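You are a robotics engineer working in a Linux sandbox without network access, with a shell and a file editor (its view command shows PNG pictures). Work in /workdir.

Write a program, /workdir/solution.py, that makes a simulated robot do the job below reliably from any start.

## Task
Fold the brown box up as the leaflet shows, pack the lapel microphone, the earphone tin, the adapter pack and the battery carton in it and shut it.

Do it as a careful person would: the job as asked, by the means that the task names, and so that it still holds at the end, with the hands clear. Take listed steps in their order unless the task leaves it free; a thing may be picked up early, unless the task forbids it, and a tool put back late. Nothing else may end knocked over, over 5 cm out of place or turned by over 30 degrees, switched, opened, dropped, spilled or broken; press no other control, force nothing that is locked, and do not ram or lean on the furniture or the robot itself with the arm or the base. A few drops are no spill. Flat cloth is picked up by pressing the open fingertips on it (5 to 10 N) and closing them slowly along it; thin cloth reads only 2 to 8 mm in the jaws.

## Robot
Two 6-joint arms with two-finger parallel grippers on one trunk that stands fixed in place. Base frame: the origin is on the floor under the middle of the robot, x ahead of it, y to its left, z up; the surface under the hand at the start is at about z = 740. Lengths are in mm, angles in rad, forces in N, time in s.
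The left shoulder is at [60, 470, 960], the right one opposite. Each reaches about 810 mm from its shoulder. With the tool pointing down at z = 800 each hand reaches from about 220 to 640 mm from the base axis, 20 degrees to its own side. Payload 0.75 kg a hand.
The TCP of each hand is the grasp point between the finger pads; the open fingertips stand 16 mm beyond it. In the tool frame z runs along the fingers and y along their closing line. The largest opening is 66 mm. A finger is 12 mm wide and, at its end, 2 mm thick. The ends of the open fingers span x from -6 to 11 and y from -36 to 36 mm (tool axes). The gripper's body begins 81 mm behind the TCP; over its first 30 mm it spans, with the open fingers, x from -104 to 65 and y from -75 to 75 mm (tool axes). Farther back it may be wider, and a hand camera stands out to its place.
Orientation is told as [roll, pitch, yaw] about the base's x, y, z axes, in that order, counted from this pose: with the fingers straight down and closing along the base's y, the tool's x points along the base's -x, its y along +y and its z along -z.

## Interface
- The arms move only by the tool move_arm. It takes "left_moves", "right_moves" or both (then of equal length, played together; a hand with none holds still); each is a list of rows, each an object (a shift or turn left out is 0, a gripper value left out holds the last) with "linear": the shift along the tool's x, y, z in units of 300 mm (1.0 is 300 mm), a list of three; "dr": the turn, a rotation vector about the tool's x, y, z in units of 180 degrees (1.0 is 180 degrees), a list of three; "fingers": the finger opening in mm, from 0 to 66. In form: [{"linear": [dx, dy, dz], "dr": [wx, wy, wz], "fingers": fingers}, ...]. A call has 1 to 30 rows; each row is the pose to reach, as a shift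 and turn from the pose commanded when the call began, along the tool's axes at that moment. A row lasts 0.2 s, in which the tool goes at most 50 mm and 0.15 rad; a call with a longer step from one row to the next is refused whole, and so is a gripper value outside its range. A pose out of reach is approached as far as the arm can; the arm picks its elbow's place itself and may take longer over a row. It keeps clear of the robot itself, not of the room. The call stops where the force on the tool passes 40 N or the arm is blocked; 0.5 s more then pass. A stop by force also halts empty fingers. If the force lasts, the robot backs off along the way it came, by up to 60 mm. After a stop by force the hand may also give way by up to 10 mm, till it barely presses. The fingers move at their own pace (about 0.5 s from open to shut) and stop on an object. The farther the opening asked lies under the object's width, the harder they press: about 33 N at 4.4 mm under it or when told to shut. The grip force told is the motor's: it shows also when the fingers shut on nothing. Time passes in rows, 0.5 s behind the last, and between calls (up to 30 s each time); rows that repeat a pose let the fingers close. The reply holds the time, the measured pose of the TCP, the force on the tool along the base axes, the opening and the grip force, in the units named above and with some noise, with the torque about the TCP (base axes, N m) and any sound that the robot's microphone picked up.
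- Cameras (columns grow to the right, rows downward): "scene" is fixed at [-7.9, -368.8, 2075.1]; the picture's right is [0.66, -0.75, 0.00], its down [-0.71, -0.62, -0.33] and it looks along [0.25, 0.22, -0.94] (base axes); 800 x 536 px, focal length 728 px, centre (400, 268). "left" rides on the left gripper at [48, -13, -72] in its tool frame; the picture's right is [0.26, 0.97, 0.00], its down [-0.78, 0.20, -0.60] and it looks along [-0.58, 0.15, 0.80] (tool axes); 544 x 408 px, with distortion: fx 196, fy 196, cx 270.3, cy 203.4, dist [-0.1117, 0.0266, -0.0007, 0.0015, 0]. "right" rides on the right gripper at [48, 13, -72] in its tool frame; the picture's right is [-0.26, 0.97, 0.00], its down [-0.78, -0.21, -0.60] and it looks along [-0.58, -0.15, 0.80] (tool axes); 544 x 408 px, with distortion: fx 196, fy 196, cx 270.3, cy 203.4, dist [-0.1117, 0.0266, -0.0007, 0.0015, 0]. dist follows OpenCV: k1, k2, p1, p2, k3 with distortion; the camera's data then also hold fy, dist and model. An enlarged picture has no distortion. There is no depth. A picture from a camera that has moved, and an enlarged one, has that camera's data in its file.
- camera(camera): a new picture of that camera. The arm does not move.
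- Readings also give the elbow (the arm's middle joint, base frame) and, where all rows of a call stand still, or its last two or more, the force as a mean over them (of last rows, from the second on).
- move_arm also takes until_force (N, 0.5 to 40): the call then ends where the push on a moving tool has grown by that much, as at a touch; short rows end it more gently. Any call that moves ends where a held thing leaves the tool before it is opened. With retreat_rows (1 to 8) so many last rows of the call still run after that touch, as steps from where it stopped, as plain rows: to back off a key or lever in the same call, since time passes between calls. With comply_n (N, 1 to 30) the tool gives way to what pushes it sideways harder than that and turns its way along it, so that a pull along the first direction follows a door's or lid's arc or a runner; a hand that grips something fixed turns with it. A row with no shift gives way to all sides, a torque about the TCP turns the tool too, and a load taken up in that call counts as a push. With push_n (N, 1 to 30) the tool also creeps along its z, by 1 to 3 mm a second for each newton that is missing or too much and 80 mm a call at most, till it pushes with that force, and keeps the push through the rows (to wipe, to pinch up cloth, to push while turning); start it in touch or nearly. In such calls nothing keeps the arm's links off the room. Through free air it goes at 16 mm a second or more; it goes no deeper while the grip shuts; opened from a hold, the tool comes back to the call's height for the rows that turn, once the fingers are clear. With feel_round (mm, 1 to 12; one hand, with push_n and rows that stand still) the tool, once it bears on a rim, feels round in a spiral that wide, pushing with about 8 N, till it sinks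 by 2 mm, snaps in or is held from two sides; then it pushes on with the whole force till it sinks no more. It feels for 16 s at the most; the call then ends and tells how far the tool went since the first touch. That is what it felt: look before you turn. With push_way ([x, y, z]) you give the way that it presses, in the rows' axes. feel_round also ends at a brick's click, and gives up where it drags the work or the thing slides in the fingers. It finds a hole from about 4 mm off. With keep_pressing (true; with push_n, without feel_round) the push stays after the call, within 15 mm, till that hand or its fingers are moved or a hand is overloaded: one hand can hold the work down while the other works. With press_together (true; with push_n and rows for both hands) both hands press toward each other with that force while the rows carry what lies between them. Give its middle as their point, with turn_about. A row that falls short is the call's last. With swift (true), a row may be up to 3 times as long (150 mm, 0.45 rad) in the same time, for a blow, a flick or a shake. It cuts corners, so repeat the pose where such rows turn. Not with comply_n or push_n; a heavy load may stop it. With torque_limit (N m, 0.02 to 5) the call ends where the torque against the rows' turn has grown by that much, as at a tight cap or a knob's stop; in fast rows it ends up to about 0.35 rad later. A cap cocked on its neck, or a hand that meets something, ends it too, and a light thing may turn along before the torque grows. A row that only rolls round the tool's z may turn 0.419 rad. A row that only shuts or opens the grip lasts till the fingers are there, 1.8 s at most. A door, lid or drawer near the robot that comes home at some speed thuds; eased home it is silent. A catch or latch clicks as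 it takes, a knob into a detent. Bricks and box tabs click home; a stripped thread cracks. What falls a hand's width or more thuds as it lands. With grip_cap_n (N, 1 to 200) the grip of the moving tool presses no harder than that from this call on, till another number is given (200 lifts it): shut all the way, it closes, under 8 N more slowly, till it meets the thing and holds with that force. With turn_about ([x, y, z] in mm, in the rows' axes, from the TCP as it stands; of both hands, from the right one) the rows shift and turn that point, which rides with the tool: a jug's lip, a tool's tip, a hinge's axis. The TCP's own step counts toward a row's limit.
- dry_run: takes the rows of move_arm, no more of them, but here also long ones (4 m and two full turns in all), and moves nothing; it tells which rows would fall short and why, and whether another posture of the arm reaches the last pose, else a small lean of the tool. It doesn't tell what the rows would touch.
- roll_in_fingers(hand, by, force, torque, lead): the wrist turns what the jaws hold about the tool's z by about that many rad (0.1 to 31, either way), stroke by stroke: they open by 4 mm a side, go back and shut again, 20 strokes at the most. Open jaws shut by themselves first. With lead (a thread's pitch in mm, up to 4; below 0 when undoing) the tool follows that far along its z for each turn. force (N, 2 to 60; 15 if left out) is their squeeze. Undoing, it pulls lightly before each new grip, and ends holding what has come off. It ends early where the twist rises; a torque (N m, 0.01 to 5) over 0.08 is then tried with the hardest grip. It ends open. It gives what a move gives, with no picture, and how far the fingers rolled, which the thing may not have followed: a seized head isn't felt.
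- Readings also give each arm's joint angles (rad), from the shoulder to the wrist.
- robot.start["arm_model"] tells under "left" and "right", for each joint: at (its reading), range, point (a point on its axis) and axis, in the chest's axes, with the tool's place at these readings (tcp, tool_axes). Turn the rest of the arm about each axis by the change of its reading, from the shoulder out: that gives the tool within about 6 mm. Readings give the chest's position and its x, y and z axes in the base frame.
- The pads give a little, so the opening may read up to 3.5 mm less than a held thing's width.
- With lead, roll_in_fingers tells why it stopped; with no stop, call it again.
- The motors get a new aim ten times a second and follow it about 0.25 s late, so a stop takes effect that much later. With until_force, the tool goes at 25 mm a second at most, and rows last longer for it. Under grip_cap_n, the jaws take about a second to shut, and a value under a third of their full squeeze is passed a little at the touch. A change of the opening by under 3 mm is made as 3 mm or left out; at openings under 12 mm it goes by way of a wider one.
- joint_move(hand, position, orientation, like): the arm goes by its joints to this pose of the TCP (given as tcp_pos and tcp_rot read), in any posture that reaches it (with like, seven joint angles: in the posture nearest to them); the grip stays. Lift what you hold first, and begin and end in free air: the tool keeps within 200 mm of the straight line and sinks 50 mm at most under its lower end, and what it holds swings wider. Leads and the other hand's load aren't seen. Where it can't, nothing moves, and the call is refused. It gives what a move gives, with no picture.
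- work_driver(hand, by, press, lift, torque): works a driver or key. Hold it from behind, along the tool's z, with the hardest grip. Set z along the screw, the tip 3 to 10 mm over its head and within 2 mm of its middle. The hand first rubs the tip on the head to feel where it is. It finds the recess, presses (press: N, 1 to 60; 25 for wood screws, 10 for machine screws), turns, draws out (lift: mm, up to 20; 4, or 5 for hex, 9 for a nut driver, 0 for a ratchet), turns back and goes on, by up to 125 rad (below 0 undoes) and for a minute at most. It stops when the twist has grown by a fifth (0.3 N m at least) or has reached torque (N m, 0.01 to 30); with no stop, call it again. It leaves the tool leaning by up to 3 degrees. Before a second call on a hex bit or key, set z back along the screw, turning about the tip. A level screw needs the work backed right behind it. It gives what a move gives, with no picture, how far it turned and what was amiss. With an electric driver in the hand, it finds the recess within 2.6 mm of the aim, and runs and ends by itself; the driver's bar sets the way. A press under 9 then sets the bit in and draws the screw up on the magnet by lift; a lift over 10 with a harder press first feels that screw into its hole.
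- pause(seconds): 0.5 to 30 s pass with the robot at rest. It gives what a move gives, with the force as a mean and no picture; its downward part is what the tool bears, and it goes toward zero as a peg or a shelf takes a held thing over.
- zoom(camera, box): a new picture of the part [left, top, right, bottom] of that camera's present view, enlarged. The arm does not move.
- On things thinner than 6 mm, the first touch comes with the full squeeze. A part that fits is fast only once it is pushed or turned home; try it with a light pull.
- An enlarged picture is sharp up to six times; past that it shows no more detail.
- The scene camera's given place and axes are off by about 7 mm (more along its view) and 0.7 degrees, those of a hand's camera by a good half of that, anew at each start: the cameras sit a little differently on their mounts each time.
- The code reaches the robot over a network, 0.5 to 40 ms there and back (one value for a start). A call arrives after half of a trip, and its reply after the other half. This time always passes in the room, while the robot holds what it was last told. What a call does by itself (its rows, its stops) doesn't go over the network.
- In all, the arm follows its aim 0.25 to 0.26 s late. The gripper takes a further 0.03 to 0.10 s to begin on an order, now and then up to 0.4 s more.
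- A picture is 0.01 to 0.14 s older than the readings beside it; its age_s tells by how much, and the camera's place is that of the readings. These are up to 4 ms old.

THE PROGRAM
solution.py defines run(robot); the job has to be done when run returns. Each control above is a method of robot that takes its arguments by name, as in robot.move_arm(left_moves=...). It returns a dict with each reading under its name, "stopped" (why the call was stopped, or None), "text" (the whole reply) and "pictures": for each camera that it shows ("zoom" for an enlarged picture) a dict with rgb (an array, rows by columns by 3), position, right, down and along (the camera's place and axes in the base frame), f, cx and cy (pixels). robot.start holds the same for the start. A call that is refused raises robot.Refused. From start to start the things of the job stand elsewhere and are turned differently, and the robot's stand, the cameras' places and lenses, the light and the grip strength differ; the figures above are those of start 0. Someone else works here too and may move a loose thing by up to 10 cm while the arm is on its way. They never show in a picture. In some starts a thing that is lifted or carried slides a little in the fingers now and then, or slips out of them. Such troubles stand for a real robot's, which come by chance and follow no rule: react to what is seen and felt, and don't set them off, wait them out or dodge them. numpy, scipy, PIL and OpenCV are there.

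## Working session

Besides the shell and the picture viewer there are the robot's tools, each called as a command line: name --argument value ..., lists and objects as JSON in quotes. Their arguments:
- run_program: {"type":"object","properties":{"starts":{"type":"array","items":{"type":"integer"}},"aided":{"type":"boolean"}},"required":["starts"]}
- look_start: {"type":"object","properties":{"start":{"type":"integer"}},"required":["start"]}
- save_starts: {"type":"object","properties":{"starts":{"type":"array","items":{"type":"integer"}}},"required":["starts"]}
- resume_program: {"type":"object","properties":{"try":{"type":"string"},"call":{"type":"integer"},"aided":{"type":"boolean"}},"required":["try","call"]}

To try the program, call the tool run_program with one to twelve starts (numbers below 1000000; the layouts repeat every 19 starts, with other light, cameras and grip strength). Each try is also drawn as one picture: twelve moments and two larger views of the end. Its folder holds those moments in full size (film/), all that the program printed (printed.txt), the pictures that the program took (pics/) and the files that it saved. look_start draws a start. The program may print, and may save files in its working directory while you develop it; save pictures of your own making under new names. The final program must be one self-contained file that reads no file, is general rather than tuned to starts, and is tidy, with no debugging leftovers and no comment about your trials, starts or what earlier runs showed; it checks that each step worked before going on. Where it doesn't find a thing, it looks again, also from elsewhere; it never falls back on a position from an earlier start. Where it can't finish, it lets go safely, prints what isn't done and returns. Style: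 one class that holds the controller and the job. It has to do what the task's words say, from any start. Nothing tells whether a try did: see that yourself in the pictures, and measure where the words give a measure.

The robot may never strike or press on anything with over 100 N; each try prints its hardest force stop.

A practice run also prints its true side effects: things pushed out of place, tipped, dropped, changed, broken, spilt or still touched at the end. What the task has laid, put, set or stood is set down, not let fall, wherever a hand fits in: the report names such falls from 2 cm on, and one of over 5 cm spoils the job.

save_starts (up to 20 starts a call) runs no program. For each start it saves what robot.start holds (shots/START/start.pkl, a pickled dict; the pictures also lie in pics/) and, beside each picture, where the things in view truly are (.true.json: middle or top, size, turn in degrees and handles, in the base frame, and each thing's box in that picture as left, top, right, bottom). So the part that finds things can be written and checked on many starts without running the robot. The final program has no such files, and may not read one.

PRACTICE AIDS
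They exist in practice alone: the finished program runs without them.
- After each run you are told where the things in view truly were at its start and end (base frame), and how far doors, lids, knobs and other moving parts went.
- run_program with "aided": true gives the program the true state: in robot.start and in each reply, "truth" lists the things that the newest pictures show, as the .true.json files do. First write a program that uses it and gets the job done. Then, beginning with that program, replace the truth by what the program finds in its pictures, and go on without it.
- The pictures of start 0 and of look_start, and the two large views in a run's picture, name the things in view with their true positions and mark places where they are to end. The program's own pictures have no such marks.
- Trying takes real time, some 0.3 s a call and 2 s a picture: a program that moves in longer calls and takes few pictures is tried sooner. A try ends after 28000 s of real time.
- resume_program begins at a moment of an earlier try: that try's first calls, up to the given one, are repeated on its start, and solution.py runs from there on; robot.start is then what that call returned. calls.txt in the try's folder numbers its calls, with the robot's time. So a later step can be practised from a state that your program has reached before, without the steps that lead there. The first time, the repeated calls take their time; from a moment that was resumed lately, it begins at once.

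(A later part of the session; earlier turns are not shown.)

```bash
cd /workdir && cat src/b_fit.py src/b_goods.py src/dev.py
```

```text
# ---------------------------------------------------------------- the half-folded box in a picture

FOLDS = [panel for panel in PANELS if panel != "floor"]
SLABS = [(panel, corners) for panel, (*_, corners) in PANELS.items()]
SLABS += [("inner wall", [(s * 70, -193), (s * 69, -196.3), (s * 37.5, -196.3), (s * 36.5, -193)][::s]) for s in (1, -1)]


@cache
def slab_points(step=4.0):
    """The corners of both faces of all slabs, and points along their cut edges with the ways
    these face; each with the number of its slab."""
    corners, cuts = [], []
    flat = [np.float32(outline) for _, outline in SLABS]
    for i, outline in enumerate(flat):
        corners += [(i, x, y, z) for x, y in outline for z in (0, CARD)]
        for a, b in zip(outline, np.roll(outline, -1, 0)):
            out = unit([a[1] - b[1], b[0] - a[0]])
            out *= np.sign(out @ (a - outline.mean(0)))
            count = int(np.linalg.norm(b - a) / step)
            for p in a + np.outer((np.arange(count) + 0.5) / max(count, 1), b - a):
                if all(cv2.pointPolygonTest(other, tuple(p + out), False) < 0 for other in flat):
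                    cuts.append((i, *p, CARD / 2, *out, 0))
    return np.array(corners), np.array(cuts)


def on_slabs(motions, rows, columns=slice(1, 4), moved=1):
    """Points or ways listed with the numbers of their slabs, carried by the slabs' motions."""
    M = motions[rows[:, 0].astype(int)]
    return np.einsum("nij,nj->ni", M[:, :3, :3], rows[:, columns]) + moved * M[:, :3, 3]


def slab_motions(box, angles):
    motions = folded(angles)
    return box @ np.array([motions[panel] for panel, _ in SLABS])


def paint(picture, camera, motions):
    """Which slab (counted from 1) each pixel would show."""
    rows = slab_points()[0]
    corners = on_slabs(motions, rows)
    px = np.round(16 * (project(picture, camera, corners) - 0.5)).astype(np.int32)
    ends = np.searchsorted(rows[:, 0], np.arange(len(SLABS) + 1))
    shown = np.zeros(picture["rgb"].shape[:2], np.uint8)
    for i in np.argsort(np.add.reduceat(corners[:, 2], ends[:-1]) / np.diff(ends)):
        cv2.fillConvexPoly(shown, cv2.convexHull(px[ends[i]:ends[i + 1]]), int(i) + 1, shift=4)
    return shown


def covered(picture, camera, shapes):
    """The pixels that convex shapes, each given by points in the room, would cover."""
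    mask = np.zeros(picture["rgb"].shape[:2], np.uint8)
    for points in shapes:
        px = project(picture, camera, np.asarray(points, float)).clip(-9999, 9999)
        cv2.fillConvexPoly(mask, cv2.convexHull(np.round(px).astype(np.int32)), 1)
    return mask > 0


def rays_of(picture, camera, px):
    """The ways in the room along which pixels look."""
    flat = (px.reshape(-1, 1, 2) - [picture["cx"], picture["cy"]]) / [picture["f"], picture.get("fy", picture["f"])]
    if "dist" in picture:
        flat = cv2.undistortPoints(flat, np.eye(3), np.array(picture["dist"]))
    return flat.reshape(px.shape) @ camera[:3, :2].T + camera[:3, 2]


def at_height(camera, rays, z):
    """The x and y at which a camera's rays come down to a height."""
    return camera[:2, 3] + rays[..., :2] * (camera[2, 3] - z) / np.maximum(-rays[..., 2:], 1e-3)


def card_evidence(rgb, plain, ground, hidden):
    """For each pixel, how much it looks like card (-1 to 1) and like a dark cut edge of it (0 to 1).
    `plain` marks where nothing else is as brown, `ground` the brownish floor of the room among
    that, and `hidden` what the arms cover."""
    warm, light = warmth(cv2.GaussianBlur(rgb, (0, 0), 0.6)), np.log(rgb.mean(2, dtype=np.float32) + 10)
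    warm = (warm - np.percentile(warm[plain & ~hidden & (light > 4)], 25)) / 0.1 - 1
    warm = np.where(ground, 1.8 * (warm - 0.4), warm)
    like = np.where((light < 3.2) | (warm > 4), np.minimum(warm, 0), 1.3 * warm).clip(-1, 1)
    dark = cv2.morphologyEx(light, cv2.MORPH_BLACKHAT, cv2.getStructuringElement(cv2.MORPH_ELLIPSE, (7, 7)))
    dark = np.minimum(cv2.GaussianBlur(dark, (0, 0), 1) / 0.3, 1) * np.clip(2 * cv2.GaussianBlur(like, (0, 0), 1.5) + 0.8, 0, 1)
    like = 0.55 * like + 0.45 * cv2.dilate(like, np.ones((3, 3), np.uint8))      # painted slabs come out half a pixel too wide
    return np.where(hidden, 0, np.where(plain, like, np.minimum(like, -0.05))), np.where(hidden, 0.2, dark)


def likeness(picture, camera, evidence, box, angles):
    """How well a box so placed and folded explains the picture."""
    like, dark = evidence
    motions, cuts = slab_motions(box, angles), slab_points()[1]
    shown = paint(picture, camera, motions)
    points = on_slabs(motions, cuts)
    sight = camera[:3, 3] - points
    facing = (on_slabs(motions, cuts, slice(4, 7), 0) * sight).sum(1) / np.linalg.norm(sight, axis=1)
    px = project(picture, camera, points)
    column, row = np.clip(px, 0, np.array(shown.shape[::-1]) - 1).astype(int).T
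    expected = 0.7 * np.maximum(facing, 0) * (shown[row, column] == cuts[:, 0] + 1)
    return cv2.mean(like, shown)[0] * cv2.countNonZero(shown) + 25 * expected @ (sample(dark, px) - expected / 2)


def climb(score, x, moves, steps):
    """Goes uphill along the given moves, in ever smaller steps. Gives the score and the place."""
    best = score(x)
    for step in steps:
        for _ in range(12):
            before = best
            for move in moves:
                for sign in (step, -step):
                    gone = False
                    while (value := score(x + sign * move)) > best:
                        best, x, gone = value, x + sign * move, True
                    if gone:
                        break
            if best < before + 5:
                break
    return best, x


def fit_box(picture, camera, evidence, box, guesses, loose):
    """The box's pose and fold angles that explain a picture best. Each guess holds all angles, and
    the first is the likeliest. Only the `loose` angles may change; those on which the guesses differ
    are searched for most widely."""
    known, guesses = guesses[0], np.array([[0, 0, 0] + [guess[fold] for fold in loose] for guess in guesses])
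    doubtful = np.ptp(guesses, axis=0) > 1
    least = np.array([-70 if fold.endswith(" ear") else -4 for fold in loose])
    middle = carry(box, [0, 70 * np.cos(np.radians(known["back wall"])), 0])

    def unpack(x):
        return shift([*x[:2], 0] + middle) @ pose(rz(x[2] / 150), 0) @ shift(-middle) @ box, {**known, **dict(zip(loose, x[3:]))}

    def score(x):
        surprise = np.log1p(((x - guesses) / np.where(doubtful, 8, 3))[:, 3:] ** 2).sum(1) + 4 * (np.arange(len(guesses)) > 0)
        return likeness(picture, camera, evidence, *unpack(x)) - 20 * surprise.min() if (x[3:] >= least).all() else -np.inf

    def best(results):
        return max(results, key=lambda result: result[0])[1]

    placing = list(np.eye(3 + len(loose))[:3])
    bends = [{fold: 0.35 if fold in ("back wall", "lid") else 1} for fold in loose]
    bends += [{"back wall": 1, "lid": -1.2}, {"front wall": 1, "wall top": -1}, {"front wall": 1, "wall top": -2}, {"wall top": 2, "inner wall": -2.2}]
    bending = [np.r_[0, 0, 0, [bend.get(fold, 0) for fold in loose]] for bend in bends if set(bend) <= set(loose)]
    starts = [climb(score, guess, placing, (16, 4, 1)) for guess in guesses]
    x = best(starts)
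    if doubtful.any():
        tries = np.tile([x, guesses[0]], (50 * min(doubtful.sum(), 3) ** 2, 1))
        tries[:, doubtful] = np.random.default_rng(0).uniform(guesses.min(0) - 12, guesses.max(0) + 12, tries.shape)[:, doubtful]
        tries = [start for _, start in starts] + sorted(tries, key=score)[-3:]
        x = best(climb(score, start, placing + [bend for bend in bending if bend[doubtful].any()], (4, 1.5)) for start in tries)
    for _ in range(2):
        for i, fold in enumerate(loose):
            tries = np.tile(x, (64, 1))
            tries[1:, 3 + i] = np.linspace(least[i], 120, 63)
            x = max(tries, key=score)
        x = climb(score, x, placing + bending, (2, 1, 0.4))[1]
    return unpack(x)


def misfit(picture, camera, evidence, box, angles):
    """The share of a box's outline along which the picture shows no card inside or card outside."""
    shown = paint(picture, camera, slab_motions(box, angles))
    solid, near, far = (shown > 0).astype(np.uint8), np.ones((7, 7), np.uint8), np.ones((15, 15), np.uint8)
    inside = (cv2.erode(solid, near) > cv2.erode(solid, far)) & (shown != 1)
    outside = cv2.dilate(solid, far) > cv2.dilate(solid, near)
    return ((evidence[0][inside] < -0.5).sum() + (evidence[0][outside] > 0.5).sum()) / (outside.sum() + 1) if outside.any() else 1.0


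# ---------------------------------------------------------------- the goods in a picture
# A thing's frame: origin in its middle, x across it, y along it, z up.

# Size, radius of the corners, heights between which the colour is at its widest, colour, place in the box.
Thing = namedtuple("Thing", "size corner flank colour spot")
GOODS = {"earphone tin": Thing((49, 49, 20), 24.5, (7, 10), "white", (34, 50)),
         "battery carton": Thing((32, 56, 18), 0.5, (-9, 9), "green", (-36, 46)),
         "lapel microphone": Thing((46, 82, 21), 8.0, (-4.5, 4.5), "blue", (34, -26)),
         "adapter pack": Thing((36, 74, 20), 0.5, (-10, 10), "yellow", (-36, -29))}
FOOT = TABLE + 3.5                     # between the heights of the goods' tray and the box's floor


def body(thing, whole=False):
    """Points that span a thing, or what has its colour."""
    half, ways = np.array(thing.size) / 2, np.radians(np.arange(7.5, 360, 15))
    ways = np.c_[np.cos(ways), np.sin(ways)]
    rim = np.sign(ways) * (half[:2] - thing.corner) + thing.corner * ways
    return np.array([(x, y, z) for x, y in rim for z in ((-half[2], half[2]) if whole else thing.flank)])


def jaws_frame(thing, G):
    """A frame in the middle of a thing with x along the way to shut the jaws and y level; and the thing's width that way."""
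    across = 0 if abs(G[2, 0]) < 0.7 else 2
    x = G[:3, across]
    if thing.size[0] == thing.size[1]:
        across = 0 if abs(G[2, 2]) > 0.5 else 2
        x = np.eye(3)[0] if lies_flat(G) else G[:3, 2] if across else unit(np.cross([0, 0, 1], G[:3, 2]))
    x = x if x[0] > 0 else -x
    y = unit(np.cross([0, 0, 1], x))
    return pose(np.column_stack([x, y, np.cross(x, y)]), G[:3, 3]), thing.size[across]


def lies_flat(G):
    return abs(G[2, 2]) > 0.98


def tint(rgb, colour):
    """How strongly each pixel has a colour, and levels at which to part that from the rest."""
    rgb = cv2.GaussianBlur(rgb, (0, 0), 0.7).astype(np.float32)
    grey = rgb[(abs(warmth(rgb) - 0.03) < 0.08) & (rgb.mean(2) > 70)]
    r, g, b = (rgb * np.median(grey) / np.median(grey, axis=0)).transpose(2, 0, 1)
    if colour == "white":
        return np.minimum(r, b), np.linspace(0.8 * np.median(grey), 235, 8)
    more, less, levels = {"blue": (b, r, (0.1, 0.16, 0.24)), "green": (g, np.maximum(r, b), (0.05, 0.09, 0.14)),
                          "yellow": (np.minimum(r, g), b, (0.2, 0.3, 0.42))}[colour]
    return (more - less) / (more + less + 40), levels


def patches(picture, camera, thing):
    """Each patch of a thing's colour and about its size: a first guess at the thing's pose, and
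    planes through the camera that enclose the patch."""
    image, levels = tint(picture["rgb"], thing.colour)
    ways = np.radians(np.arange(0, 360, 10))
    ways = np.c_[np.cos(ways), np.sin(ways)]
    for level in levels:
        mask = (image > level).astype(np.uint8)
        for contour in cv2.findContours(mask, cv2.RETR_LIST, cv2.CHAIN_APPROX_SIMPLE)[0]:
            if cv2.contourArea(contour, oriented=True) > -60:
                continue
            rays = rays_of(picture, camera, cv2.convexHull(contour)[:, 0] + 0.5)
            centre, sides, turn = cv2.minAreaRect(np.float32(at_height(camera, rays, FOOT + 0.7 * thing.size[2])))
            if 0.5 * thing.size[1] < max(sides) < 1.8 * thing.size[1] and min(sides) > 0.4 * thing.size[0]:
                along = unit(rays.mean(0))
                across = np.array([unit(np.cross(along, camera[:3, 1])), unit(np.cross(along, np.cross(along, camera[:3, 1])))])
                reach = (rays @ across.T / (rays @ along)[:, None] @ ways.T).max(0) + 0.3 / picture["f"]
                normals = (ways @ across - np.outer(reach, along)) / np.hypot(1, reach)[:, None]
                yield (pose(rz(np.radians(turn + 90 * (sides[0] > sides[1]))), [*centre, FOOT + thing.size[2] / 2]),
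                       np.c_[normals, -normals @ camera[:3, 3]])


def fit_thing(thing, planes, start, free):
    """Moves a thing, by some of the six parts of a nudge, till it touches the planes from inside.
    Gives how badly it then fits (0 is perfect) and its pose."""
    points, parts = body(thing), np.eye(6)[list(free)] * [1, 1, 1, 6, 6, 6]

    def gaps(x):
        return np.r_[(carry(nudged(start, x @ parts), points) @ planes[:, :3].T).max(0) + planes[:, 3], 0.02 * x]

    fit = least_squares(gaps, np.zeros(len(parts)), loss="cauchy", max_nfev=30)
    return np.log1p((fit.fun[:len(planes)] / 1.5) ** 2).mean(), nudged(start, fit.x @ parts)


def find_thing(picture, camera, thing, near):
    """The patch that is most like a thing lying flat, not far from a place: how badly it fits, the
    thing's pose and the patch's planes. None if there is no such patch."""
    found = [(*fit_thing(thing, planes, start, (0, 1, 5)), planes) for start, planes in patches(picture, camera, thing)
             if np.linalg.norm(start[:2, 3] - near[:2]) < 330]
    return min(found, key=lambda f: f[0] + np.linalg.norm(f[1][:2, 3] - near[:2]) / 400, default=None)

import pickle, os
from PIL import Image
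np.set_printoptions(precision=2, suppress=True, linewidth=220)
LOG=[]; OWNER=[]; KNOWN={}; SHOWN={}
class Counting:
    def __init__(s, robot, n=0): s._r=robot; s.n=n; s.start=robot.start; s.Refused=robot.Refused
    def __getattr__(s, name):
        f=getattr(s._r,name)
        def call(**kw):
            s.n+=1; r=f(**kw); s.last=r; KNOWN.update(true_angles(r))
            for l in r.get('text','').split('\n'):
                if any(w in l.lower() for w in ('sound','click','thud','heard','crack')): print('SOUND',s.n,l,[k for k in r if 'sound' in k or 'hear' in k])
            if name=='move_arm' and OWNER: LOG.append((s.n,{h:OWNER[0].command[h].copy() for h in HANDS},{k:v for k,v in r.items() if k not in('text','pictures')}))
            return r
        return call
def save(b, tag, quiet=False):
    d={k:v for k,v in b.__dict__.items() if k!='robot'}; d['reply']={k:v for k,v in b.reply.items() if k!='pictures'}
    d['KNOWN']=dict(KNOWN); d.pop('note',None)
    pickle.dump((b.robot.n,d),open(f'state_{b.robot.n}.pkl','wb')); quiet or print('== saved',tag,'call',b.robot.n,'t',b.reply['t'])
def begin(robot, state=None):
    if state is None: OWNER.append(BoxPacker(Counting(robot))); return OWNER[0]
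    n,d=pickle.load(open('/workdir/runs/'+state,'rb')); b=BoxPacker.__new__(BoxPacker); b.holder=b.frame=None; b.trim={h:np.zeros(3) for h in HANDS}; b.push={h:np.zeros(3) for h in HANDS}; b.angle={p:0.0 for p in PANELS if p!='floor'}; KNOWN.update(d.pop('KNOWN',{})); b.__dict__.update(d); b.robot=Counting(robot,n); OWNER.append(b); return b
def angles(r):
    return {short(t['name']):t['now'] for t in r.get('truth',[]) if 'now' in t and abs(t['now'])>0.5}
def boxtruth(r):
    return [(t['centre'],t['yaw'],t['tilt']) for t in r.get('truth',[]) if t['name']=='brown box']
def show(b,h,tag=''):
    T=inv(b.box)@b.tip(h); W=inv(b.box)@b.target(h)
    print(tag,h[0],'tip',T[:3,3].round(1),'err',(T[:3,3]-W[:3,3]).round(1),'F',b.reply[h+'_wrist_force'],angles(b.robot.last),boxtruth(b.robot.last))
def hsnap(b,h,tag):
    pic,q=b.look(h); Image.fromarray(pic['rgb']).save(f's_{b.robot.n:03d}_{tag}.png'); print('  hsnap',b.robot.n,tag,angles(b.robot.last))

PIV={'left side':(-96.5,0),'left back ear':(-121.9,88.3),'back wall':(0,91.6),'left front ear':(-121.9,-88.3),'front wall':(0,-91.6),'left lid wing':(-92,227.3),'right lid wing':(92,227.3),'wall top':(0,-140.5),'lid':(0,140.5),'inner wall':(0,-147.4),'right side':(96.5,0),'right front ear':(121.9,-88.3),'right back ear':(121.9,88.3),'lid flap':(0,314)}
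def true_box(r):
    T={t['name']:t for t in r['truth']}; A=[(0,0)]; Q=[T['brown box']['centre'][:2]]
    for k,v in PIV.items():
        t=T.get('brown box '+k)
        if t and abs(t['pivot'][2]-741.5)<1.6 and abs(np.hypot(*np.subtract(t['pivot'][:2],Q[0]))-np.hypot(*v))<2: A.append(v); Q.append(t['pivot'][:2])
    A=np.array(A,float); Q=np.array(Q,float); a=A-A.mean(0); q=Q-Q.mean(0)
    th=np.arctan2((a[:,0]*q[:,1]-a[:,1]*q[:,0]).sum(),(a*q).sum()) if len(A)>2 else np.radians(T['brown box']['yaw'])
    return pose(rz(th),np.r_[Q.mean(0)-rz(th)[:2,:2]@A.mean(0),TABLE])

def short(n): return n[10:].replace('left','near').replace('right','far').replace('lid wing','wing').replace('lid flap','flap')
def live(b): return bool(getattr(b.robot,'last',{}).get('truth')) and any(t['name']=='brown box' for t in b.robot.last['truth'])
def true_angles(r): return {short(t['name']):t['now'] for t in r.get('truth',[]) if 'now' in t and t['name'].startswith('brown box')}
def note(b,h,tag,frame=None):
    if mocked(b): return
    B=b.C@true_box(b.robot.last) if live(b) and hasattr(b,'C') else b.box
    F=B if frame is None else B@inv(b.box)@frame; w=b.reply[h+'_gripper_width']; T=inv(F)@b.tip(h); e=(inv(F)@b.tip(h)-inv(F)@b.target(h))[:3,3]
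    D=inv(b.box)@B; a={k:v for k,v in KNOWN.items() if abs(v-SHOWN.get(k,b.angle[k]))>0.9}; SHOWN.update(a); tilt=[t['tilt'] for t in b.robot.last.get('truth',[]) if t['name']=='brown box']
    tips=sorted([carry(T,[0,s*w/2,0]).round().astype(int).tolist() for s in ((1,-1) if w>4 else (0,))])
    nprint(f"  [{b.robot.n}] {h[0]} {tag}",*tips,'e',e.round().astype(int),'w%.0f g%.0f'%(w,b.reply[h+'_grip_force']),a,'box',D[:2,3].round().astype(int),round(np.degrees(yaw_of(D)),1),*([f'tilt {tilt[0]}'] if tilt and tilt[0] else []),*[l for l in b.reply['text'].split('\n') if 'sound' in l.lower() or 'click' in l.lower()])
BoxPacker.sounds=''; BoxPacker.carrying=False; BoxPacker.note=note; BoxPacker.frame=None
import builtins, sys
if os.getcwd()!='/workdir':
    _out=open('out.txt','w')
    _notes=open('notes.txt','w')
    def nprint(*a,**k): builtins.print(*a,**k,file=_notes,flush=True)
    def print(*a,**k): builtins.print(*a,**k,file=_out,flush=True); nprint(*a,**k)
else: nprint=print
def stop_note(b):
    r=b.reply; why=r['stopped'] or [l for l in r['text'].split('\n') if 'reach' in l]
    if 'left the tool' in str(why): nprint('  slip',b.robot.n); return
    print('STOP',b.robot.n,str(why)[:170],*[(h,np.degrees(b.read_joints(h)).round().astype(int).tolist(),r[h+'_wrist_force'],carry(inv(b.box),b.tip(h)[:3,3]).round().tolist()) for h in HANDS])
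BoxPacker.stop_note=stop_note

def mocked(b): return isinstance(b.robot._r,tuple(globals().get('MOCKS',())))
def step_note(b,step):
    f=getattr(step,'func',step); b.tag='_'.join([f.__name__]+[getattr(a,'__name__',str(a)).replace(' ','_') for a in getattr(step,'args',())])
    save(b,'',quiet=True); print('STEP',b.tag,b.robot.n)
def see_note(b,pic,camera,guesses,wrong,box,angle):
    d=dict(pic=pic,camera=camera,before=b.box.copy(),guesses=guesses,box=box,angle=angle,joints={h:b.read_joints(h)+b.zero[h] for h in HANDS},lines=(b.table_edge,b.leaflet),locked=b.locked); err=''
    if 'truth' in b.robot.start:
        r=b.robot.last if live(b) else b.robot.camera(camera='scene')
        if live(b):
            B=true_box(r)
            if not hasattr(b,'C'): b.C=box@inv(B)
            D=inv(b.C@B)@box; d['true']=(b.C@B,dict(KNOWN))
            err={k:round(v) for k,v in KNOWN.items() if abs(v-angle[k])>4}
            if apart(D,np.eye(4))[0]>2.5: err['xy']=D[:2,3].round().tolist()
    n=f'{b.robot.n:03d}_{b.tag}'; pickle.dump(d,open(f'w_{n}.pkl','wb')); Image.fromarray(pic['rgb']).save(f's_{n}.png')
    print('SEE',b.robot.n,b.tag,box[:2,3].round(),round(np.degrees(yaw_of(box)),1),{k:round(float(v),1) for k,v in angle.items() if abs(v)>0.6},'|',f'misfit {wrong:.2f}' if wrong>0.015 else '',f'TRUE {err}' if err else '')
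def check_note(b,pic,box):
    d,a=apart(box,b.box)
    if d>5 or a>0.04: print('  check',b.robot.n,round(d),round(np.degrees(a),1)); Image.fromarray(pic['rgb']).save(f's_{b.robot.n:03d}_check.png')
def find_note(b,name,pic,camera,found):
    T=[t for t in b.robot.last.get('truth',[]) if t['name']==name]
    pickle.dump(dict(pic=pic,camera=camera,name=name,truth=T,C=getattr(b,'C',None),box=b.box),open(f'f_{b.robot.n:03d}.pkl','wb')); Image.fromarray(pic['rgb']).save(f's_{b.robot.n:03d}_find.png')
    print('  find',b.robot.n,name,'hand' if 'dist' in pic else 'scene',*([round(found[0],2),(inv(b.box)@found[1])[:2,3].round(),round(np.degrees(yaw_of(inv(b.box)@found[1])))] if found else [None]),*[('TRUE',carry(inv(b.box)@b.C,t['centre']).round().tolist(),t['tilt']) for t in T if t['tilt']>2 or not found or np.linalg.norm(carry(b.C,t['centre'])-found[1][:3,3])>5])
BoxPacker.tag='flat'
for f in (step_note,see_note,check_note,find_note): setattr(BoxPacker,f.__name__,f)
```

```bash
cd /workdir && cat src/c_core.py
```

```text
# ---------------------------------------------------------------- the controller and the job

JOINT_STIFFNESS = np.array([90.0, 250.0, 230.0, 45.0, 140.0, 15.0]) * 1000      # N mm a rad
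JOINT_ERROR = np.radians([1.2, 0.4, 0.5, 2.0, 1.5, 1.2])
MOUNT_ERROR = np.array([3.0, 3.0, 6.0, 2.5, 2.5, 2.5])
FRONT = ("front wall", "wall top", "inner wall")
LOCKED = {"front wall": 89.5, "wall top": 80.0, "inner wall": 99.0, "near side": 90.0, "far side": 90.0,
          "near front ear": 89.5, "far front ear": 89.5}
ROLL = [(62, 55, 16), (72, 66, 18), (78, 78, 20), (82, 90, 30), (84, 90, 45), (86, 90, 60), (88, 90, 75)]
PARKED = {hand: pose(aim(0, 0, 0), [300, -520 * MIRROR[hand], 1000]) for hand in HANDS}


class GiveUp(Exception):
    """A step that can't be done."""


class Upset(Exception):
    """Something is not as the step under way took it to be."""


class BoxPacker:
    def __init__(self, robot):
        self.robot = robot
        self.reply = robot.start
        self.scene = robot.start["pictures"]["scene"]
        self.scene_camera = camera_pose(self.scene)
        self.command = {h: self.read_pose(h) for h in HANDS}
        self.wanted = {h: self.read_joints(h) for h in HANDS}
        self.trim = {h: np.zeros(3) for h in HANDS}
        self.way = {h: np.zeros(6) for h in HANDS}
        self.push = {h: np.zeros(3) for h in HANDS}
        self.zero = {h: np.zeros(6) for h in HANDS}
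        self.mount = {h: inv(self.read_pose(h)) @ camera_pose(robot.start["pictures"][h]) for h in HANDS}
        self.told_mount = dict(self.mount)
        self.holder = None
        self.carrying = False
        self.sounds = ""
        self.box = None
        self.table_edge = self.leaflet = None
        self.goods = {}
        self.first_seen = {}
        self.set_down = set()
        self.angle = dict.fromkeys(FOLDS, 0.0)
        self.seen = dict(self.angle)
        self.locked = ()
        self.place = None

    # -------- readings

    def take(self, reply):
        self.reply = reply
        self.sounds += str(reply.get("heard", ""))

    def read_pose(self, hand):
        roll, pitch, yaw = self.reply[hand + "_tcp_rot"]
        return pose(rz(yaw) @ ry(pitch) @ rx(roll) @ DOWN, self.reply[hand + "_tcp_pos"])

    def read_joints(self, hand):
        told = np.delete(self.reply[hand + "_joint angles"], 2)
        finer = inverse(hand, self.read_pose(hand))
        return finer if finer is not None and abs(finer - told).max() < 0.01 else told

    def tip(self, hand):
        """Where the fingertips truly are."""
        return forward(hand, self.read_joints(hand) + self.zero[hand]) @ TIP

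    def target(self, hand):
        """Where the fingertips were last sent."""
        return forward(hand, self.wanted[hand] + self.zero[hand]) @ TIP

    def joints_for(self, hand, tip):
        q = inverse(hand, tip @ inv(TIP))
        if q is None or (q - self.zero[hand] < JOINT_LOW).any() or (q - self.zero[hand] > JOINT_HIGH).any():
            raise GiveUp(f"the {hand} hand can't reach {tip[:3, 3].round()}")
        return q - self.zero[hand]

    # -------- moving

    def send(self, joints, fingers=None, push=None, **options):
        """Plays lists of joint angles. Each joint is led by its lag and by what it
        takes for the fingertips to push with the force given. Openings and forces are given for
        each row or once for all; a force given once is taken up evenly."""
        count = max(len(qs) for qs in joints.values())
        forces = {}
        for hand in joints:
            force = np.asarray((push or {}).get(hand, self.push[hand]), float)
            forces[hand] = force if force.ndim == 2 else np.linspace(self.push[hand], force, count + 1)[1:]
        if self.holder and self.holder not in joints:
            forces[self.holder] = [0, 0, self.push[self.holder][2]] - sum(forces.values()) * [1, 1, 0]
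            joints = {**joints, self.holder: [self.wanted[self.holder]]}
        rows = [{} for _ in range(count)]
        for hand, qs in joints.items():
            openings = np.broadcast_to((fingers or {}).get(hand), count)
            for row, q, force, opening in zip(rows, list(qs) + [qs[-1]] * count, forces[hand], openings):
                self.way[hand] = np.clip(self.way[hand] + (q - self.wanted[hand]) / np.radians(0.1), -1, 1)
                self.wanted[hand], self.push[hand] = q, force
                lead = lag(hand, q, self.way[hand]) + force @ jacobian(hand, q) / JOINT_STIFFNESS
                row[hand] = (shift(self.trim[hand]) @ forward(hand, q + lead), opening)
        self.play(rows, options)

    def play(self, rows, options):
        """Plays rows that give a pose and an opening for each moving hand. Card that slides out of
        the jaws stops a call as a lost load does; the rows then go on."""
        while rows:
            steps, last = [], self.command
            for i, row in enumerate(rows):
                parts = int(max(max(np.divide(apart(last[h], T), (49, 0.145))) for h, (T, _) in row.items())) + 1
                steps += [(i + (k + 1) // parts, {h: (blend(last[h], T, (k + 1) / parts), opening) for h, (T, opening) in row.items()})
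                          for k in range(parts)]
                last = {h: T for h, (T, _) in row.items()}
            steps, call = steps[:20], {h + "_moves": [] for h in rows[0]}
            for _, row in steps:
                for hand, (T, opening) in row.items():
                    step = inv(self.command[hand]) @ T
                    call[hand + "_moves"].append({"linear": (step[:3, 3] / 300).tolist(), "dr": (rotvec(step[:3, :3]) / np.pi).tolist(),
                                                  **({} if opening is None else {"fingers": float(opening)})})
            self.take(self.robot.move_arm(**call, **options))
            stop = self.reply["stopped"] or ("out of reach" if "out of reach" in self.reply["text"] else "")
            if not stop:
                self.command = {**self.command, **{h: T for h, (T, _) in steps[-1][1].items()}}
                rows = rows[steps[-1][0]:]
                continue
            self.stop_note()
            self.command = {h: self.read_pose(h) for h in HANDS}
            if "left the tool" in stop and not self.carrying:
                rows = rows[steps[int(re.search(r"row (\d+)", stop).group(1)) - 1][0]:] or rows[-1:]
                continue
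            for hand in set(HANDS) - {self.holder}:
                self.wanted[hand] = self.read_joints(hand)
                self.push[hand], self.trim[hand], self.way[hand] = np.zeros(3), np.zeros(3), np.zeros(6)
            raise Upset(stop)

    def swing(self, fingers=None, **tips):
        """Takes hands to poses by the shortest turn of their joints."""
        ends = {h: self.joints_for(h, T) for h, T in tips.items()}
        self.trim.update({h: np.zeros(3) for h in tips})
        count = max(int(max(abs(q - self.wanted[h]) / [0.07, 0.07, 0.09, 0.13, 0.13, 0.14])) + 1 for h, q in ends.items())
        self.send({h: np.linspace(self.wanted[h], q, count + 1)[1:] for h, q in ends.items()}, fingers)

    def glide(self, speed=100.0, fingers=None, push=None, **paths):
        """Takes hands through poses along straight lines, at `speed` mm a second. Openings and
        forces may be given for each pose."""
        paths = {h: [self.target(h)] + (p if isinstance(p, list) else [p]) for h, p in paths.items()}
        joints, along = {h: [] for h in paths}, []
        for i in range(len(next(iter(paths.values()))) - 1):
            gaps = [apart(p[i], p[i + 1]) for p in paths.values()]
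            count = int(max(max(mm, 120 * rad) for mm, rad in gaps) / (0.2 * speed)) + 1
            along += [i + (k + 1) / count for k in range(count)]
            for h, p in paths.items():
                joints[h] += [self.joints_for(h, blend(p[i], p[i + 1], (k + 1) / count)) for k in range(count)]
        fingers = {h: spread([w[0], *w], along) if np.ndim(w) else w for h, w in (fingers or {}).items()}
        push = {h: spread([self.push[h], *f], along) if np.ndim(f) == 2 else f for h, f in (push or {}).items()}
        self.send(joints, fingers, push)

    def lean_on(self, **forces):
        """Changes the force (N, base axes) with which hands push where they are."""
        self.send({h: [self.wanted[h]] * 3 for h in forces}, push=forces)

    def settle(self, *hands, within=0.8, tries=4):
        """Corrects the command of hands in free air till they are where they were sent."""
        for _ in range(tries):
            off = [h for h in hands if apart(self.tip(h), self.target(h))[0] > within]
            if not off:
                return
            for h in off:
                miss = (self.target(h) - self.tip(h))[:3, 3]
                turn = self.joints_for(h, shift(miss) @ self.target(h)) - self.wanted[h]
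                self.way[h] = np.clip(self.way[h] + turn / np.radians(0.1), -1, 1)
                self.trim[h] = self.trim[h] + miss
            self.send({h: [self.wanted[h]] for h in off})

    def firmer(self, hand, limit, axes=1):
        """The push, up to `limit` N, that would take a hand under a load to where it was sent."""
        J, miss = jacobian(hand, self.wanted[hand]), (self.target(hand) - self.tip(hand))[:3, 3] * axes
        force = self.push[hand] + 0.9 * np.linalg.solve(J / JOINT_STIFFNESS @ J.T + 0.15 * np.eye(3), miss)
        return force * limit / max(np.linalg.norm(force), limit)

    def follow(self, hand, poses, openings=None, limit=11.0):
        """Takes a hand through poses against a load, pushing harder where it falls behind."""
        for i, T in enumerate(poses):
            self.glide(40, openings and {hand: [openings[i]]}, {hand: self.firmer(hand, limit)}, **{hand: T})
            self.note(hand, f"f{i} {self.push[hand].round()}", self.frame)

    def insist(self, hand, limit=11.0, within=2.5, tries=3):
        """Pushes on till a hand under a load is where it was sent."""
        for _ in range(tries):
            if apart(self.tip(hand), self.target(hand))[0] > within:
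                self.lean_on(**{hand: self.firmer(hand, limit)})
                self.note(hand, f"insist {self.push[hand].round()}", self.frame)

    def grip(self, hand, opening, force=200):
        """Opens or shuts the jaws; they press with `force` N at the most till the next grip."""
        self.send({hand: [self.wanted[hand]] * 3}, {hand: opening}, grip_cap_n=force)
        return self.reply[hand + "_gripper_width"]

    # -------- looking

    def look(self, hand):
        """A hand camera's picture, and the joint angles it was taken at."""
        picture = self.robot.camera(camera=hand)["pictures"][hand]
        return picture, inverse(hand, camera_pose(picture) @ inv(self.told_mount[hand]))

    def look_down(self, points, margin):
        """The scene camera's enlarged view of some points and of `margin` mm round them."""
        px = project(self.scene, self.scene_camera, points)
        size = np.array(self.scene["rgb"].shape[1::-1])
        half = np.ptp(px, axis=0) / 2 + margin * self.scene["f"] / np.linalg.norm(points[0] - self.scene_camera[:3, 3])
        half = size * min((half / size).max(), 0.5)
        middle = np.clip((px.min(0) + px.max(0)) / 2, half, size - half)
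        return self.robot.zoom(camera="scene", box=np.r_[middle - half, middle + half].tolist())["pictures"]["zoom"]

    def box_corners(self, angles=None):
        return on_slabs(slab_motions(self.box, angles or self.angle), slab_points()[0])

    def evidence(self, picture, camera):
        """What in a picture speaks for card. The table's edge and the leaflet's drawings are brown as well."""
        x, y = at_height(camera, rays_of(picture, camera, np.indices(picture["rgb"].shape[1::-1]).T + 0.5), TABLE).transpose(2, 0, 1)
        inward = x - self.table_edge[0] - self.table_edge[1] * y
        plain = (abs(inward) > 12) & (x < self.leaflet[0] + self.leaflet[1] * y)
        arms = [shape for h in HANDS for shape in arm_shapes(h, self.read_joints(h) + self.zero[h])]
        return card_evidence(picture["rgb"], plain, inward < -12, covered(picture, camera, arms if camera is self.scene_camera else []))

    def check_box(self):
        """Makes sure that the box is still where it was last seen."""
        picture = self.look_down(self.box_corners(), 40)
        box, _ = fit_box(picture, self.scene_camera, self.evidence(picture, self.scene_camera), self.box, [self.angle], [])
        self.check_note(picture, box)
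        if np.greater(apart(box, self.box), (8, 0.07)).any():
            raise Upset("the box has moved")

    def see(self, *outcomes):
        """Finds the box's pose and fold angles anew. They may be as last seen, as the step since
        then meant them to be, or as in another of its possible outcomes."""
        guesses = [dict(self.angle), self.seen] + [{**self.angle, **outcome} for outcome in outcomes]
        loose = [fold for fold in FOLDS if fold not in self.locked and any(abs(guess[fold]) > 1.5 for guess in guesses)]
        results = []
        for margin, folds in ((50, loose), (50, loose), (200, loose), (50, FOLDS), (None, FOLDS)):
            if margin:
                picture, camera = self.look_down(np.concatenate([self.box_corners(guess) for guess in guesses]), margin), self.scene_camera
            else:
                picture, camera = self.look_from("right", carry(self.box, [0, 30, 0]), 300)
                self.park()
            evidence = self.evidence(picture, camera)
            box, angle = fit_box(picture, camera, evidence, self.box, guesses, folds)
            moved = apart(box, self.box)[0]
            results.append((misfit(picture, camera, evidence, box, angle) + (moved > 200), box, angle))
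            self.see_note(picture, camera, guesses, *results[-1])
            self.box = box if moved <= 200 else self.box
            if moved < 40 and results[-1][0] < 0.04:
                break
        wrong, self.box, self.seen = min(results[::-1], key=lambda result: round(result[0] / 0.04 - 0.5))
        self.angle.update(self.seen)
        if wrong > 0.25:
            raise GiveUp("making out the box")

    def look_from(self, hand, place, distance, style=(15, 0, 0)):
        """A hand camera's picture of a place that the fingers point at, and the camera's pose."""
        self.swing(fingers={hand: 66}, **{hand: self.within_reach(hand, pose(aim(*style), place) @ shift([0, 0, -distance]))})
        return self.look_now(hand)

    def look_now(self, hand):
        picture, q = self.look(hand)
        return picture, forward(hand, q + self.zero[hand]) @ self.mount[hand]

    def find_blank(self):
        """Looks for the flat blank with the scene camera and, unless that shows it clearly, with the hands'."""
        self.swing(fingers={h: 66 for h in HANDS}, **PARKED)
        found = [search_blank(self.robot.camera(camera="scene")["pictures"]["scene"], self.scene_camera)]
        for hand in HANDS if found[0][1] < 0.6 else ():
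            found.append(search_blank(*self.look_from(hand, [430, -100 * MIRROR[hand], TABLE], 260)))
            self.park()
        self.box, match = max(found, key=lambda f: f[1])
        print("blank", self.box[:3, 3], np.degrees(yaw_of(self.box)), match)
        return match > 0.3

    def calibrate(self):
        """Looks at the flat blank with all cameras and works out where it lies, where the cameras
        truly sit and by how much each joint's reading is off. Tells whether the views agree."""
        def from_the_scene():
            coarse = inv(self.box) @ self.scene_camera
            fit = fit_rim(self.look_down(self.box_corners(), 50), coarse, 0.3)
            print("scene fit", bool(fit))
            return inv(fit[0] if fit else coarse)

        before, views, bounds = from_the_scene(), [], {}
        spots = {"left": [(-90, 60, 110, 20, -40, -40), (-60, 170, 80, 5, -40, 35), (-40, 60, 120, 20, -80, -120),
                          (-80, 0, 70, 30, -30, -80), (-70, 230, 130, 15, -100, -60), (-110, 110, 130, 25, 0, 10)],
                 "right": [(-90, -70, 110, 20, 40, 40), (-70, -110, 80, 10, 40, -30), (-30, -90, 120, 20, 80, 120),
                           (-80, 0, 70, 35, 30, 80), (-60, -170, 130, 15, 90, 60), (-120, -60, 130, 25, 10, -10)]}
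        for hand in HANDS:
            pictures = []
            for x, y, z, lean, heading, roll in spots[hand]:
                self.swing(**{hand: self.within_reach(hand, pose(aim(lean, heading, roll), carry(self.box, [x, y, z])))})
                picture, q = self.look(hand)
                pictures.append(picture)
                fit = fit_rim(picture, inv(self.box) @ forward(hand, q) @ self.told_mount[hand])
                print(hand, None if fit is None else np.sqrt(fit[1].diagonal()).max().round(1), end="; ")
                if fit is not None:
                    views.append((hand, q, fit[0], np.linalg.cholesky(np.linalg.inv(fit[1] + 0.3 * np.eye(6))).T))
            bounds[hand] = (pictures[0], fingertip_bounds(pictures, self.told_mount[hand]))
            self.park(hand)
        after = from_the_scene()
        print("scene", np.round(apart(before, after), 3))
        if np.greater(apart(before, after), (4, 0.02)).any():
            return False

        def unpack(x):
            box = pose(rz(x[2] / 200) @ self.box[:3, :3], self.box[:3, 3] + [x[0], x[1], 0])
            zero = {h: x[3 + 12 * i:9 + 12 * i] * JOINT_ERROR for i, h in enumerate(HANDS)}
            mount = {h: self.told_mount[h] @ nudged(np.eye(4), x[9 + 12 * i:15 + 12 * i] * MOUNT_ERROR)
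                     for i, h in enumerate(HANDS)}
            return box, zero, mount

        def misses(x):
            box, zero, mount = unpack(x)
            out = [x[:3] / 20, x[3:]]
            for hand, q, seen, weight in views:
                T = inv(box) @ forward(hand, q + zero[hand]) @ mount[hand]
                out.append(weight @ np.r_[T[:3, 3] - seen[:3, 3], 200 * rotvec(T[:3, :3] @ seen[:3, :3].T)])
            for hand, (picture, found) in bounds.items():
                for end, (ways, reach) in zip(FINGER_ENDS, found):
                    out.append((project(picture, mount[hand], end) @ ways.T).max(0) - reach)
            return np.concatenate(out)

        fit = least_squares(misses, np.zeros(27), loss="soft_l1", f_scale=2.0)
        print("\ncal rms", fit.fun[27:-20].std().round(2), "fingers", fit.fun[-20:].round(1), "box", unpack(fit.x)[0][:3, 3], np.degrees(yaw_of(unpack(fit.x)[0])).round(2))
        if min(sum(view[0] == hand for view in views) for hand in HANDS) < 3 or np.median(abs(fit.fun)) > 2:
            return False
        self.box, self.zero, self.mount = unpack(fit.x)
        print({h: np.degrees(z).round(1) for h, z in self.zero.items()}, (fit.x[9:15] * MOUNT_ERROR).round(1), (fit.x[21:27] * MOUNT_ERROR).round(1), np.median(abs(fit.fun)).round(2))
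        self.scene_camera = self.box @ inv(after)
        self.table_edge, self.leaflet = free_strip(self.robot.camera(camera="scene")["pictures"]["scene"], self.scene_camera, self.box)
        return True

    def within_reach(self, hand, tip):
        """The pose, leant away from the shoulder if it would else need a nearly straight arm."""
        out = tip[:3, 3] - SHOULDER[hand]
        more = rotmat(np.radians(1) * unit([out[1], -out[0], 0]))
        for _ in range(45):
            if np.linalg.norm(carry(tip, [0, 0, -WRIST_TO_TCP - TIP[2, 3]]) - SHOULDER[hand]) < 580:
                break
            tip = pose(more @ tip[:3, :3], tip[:3, 3])
        return tip
```

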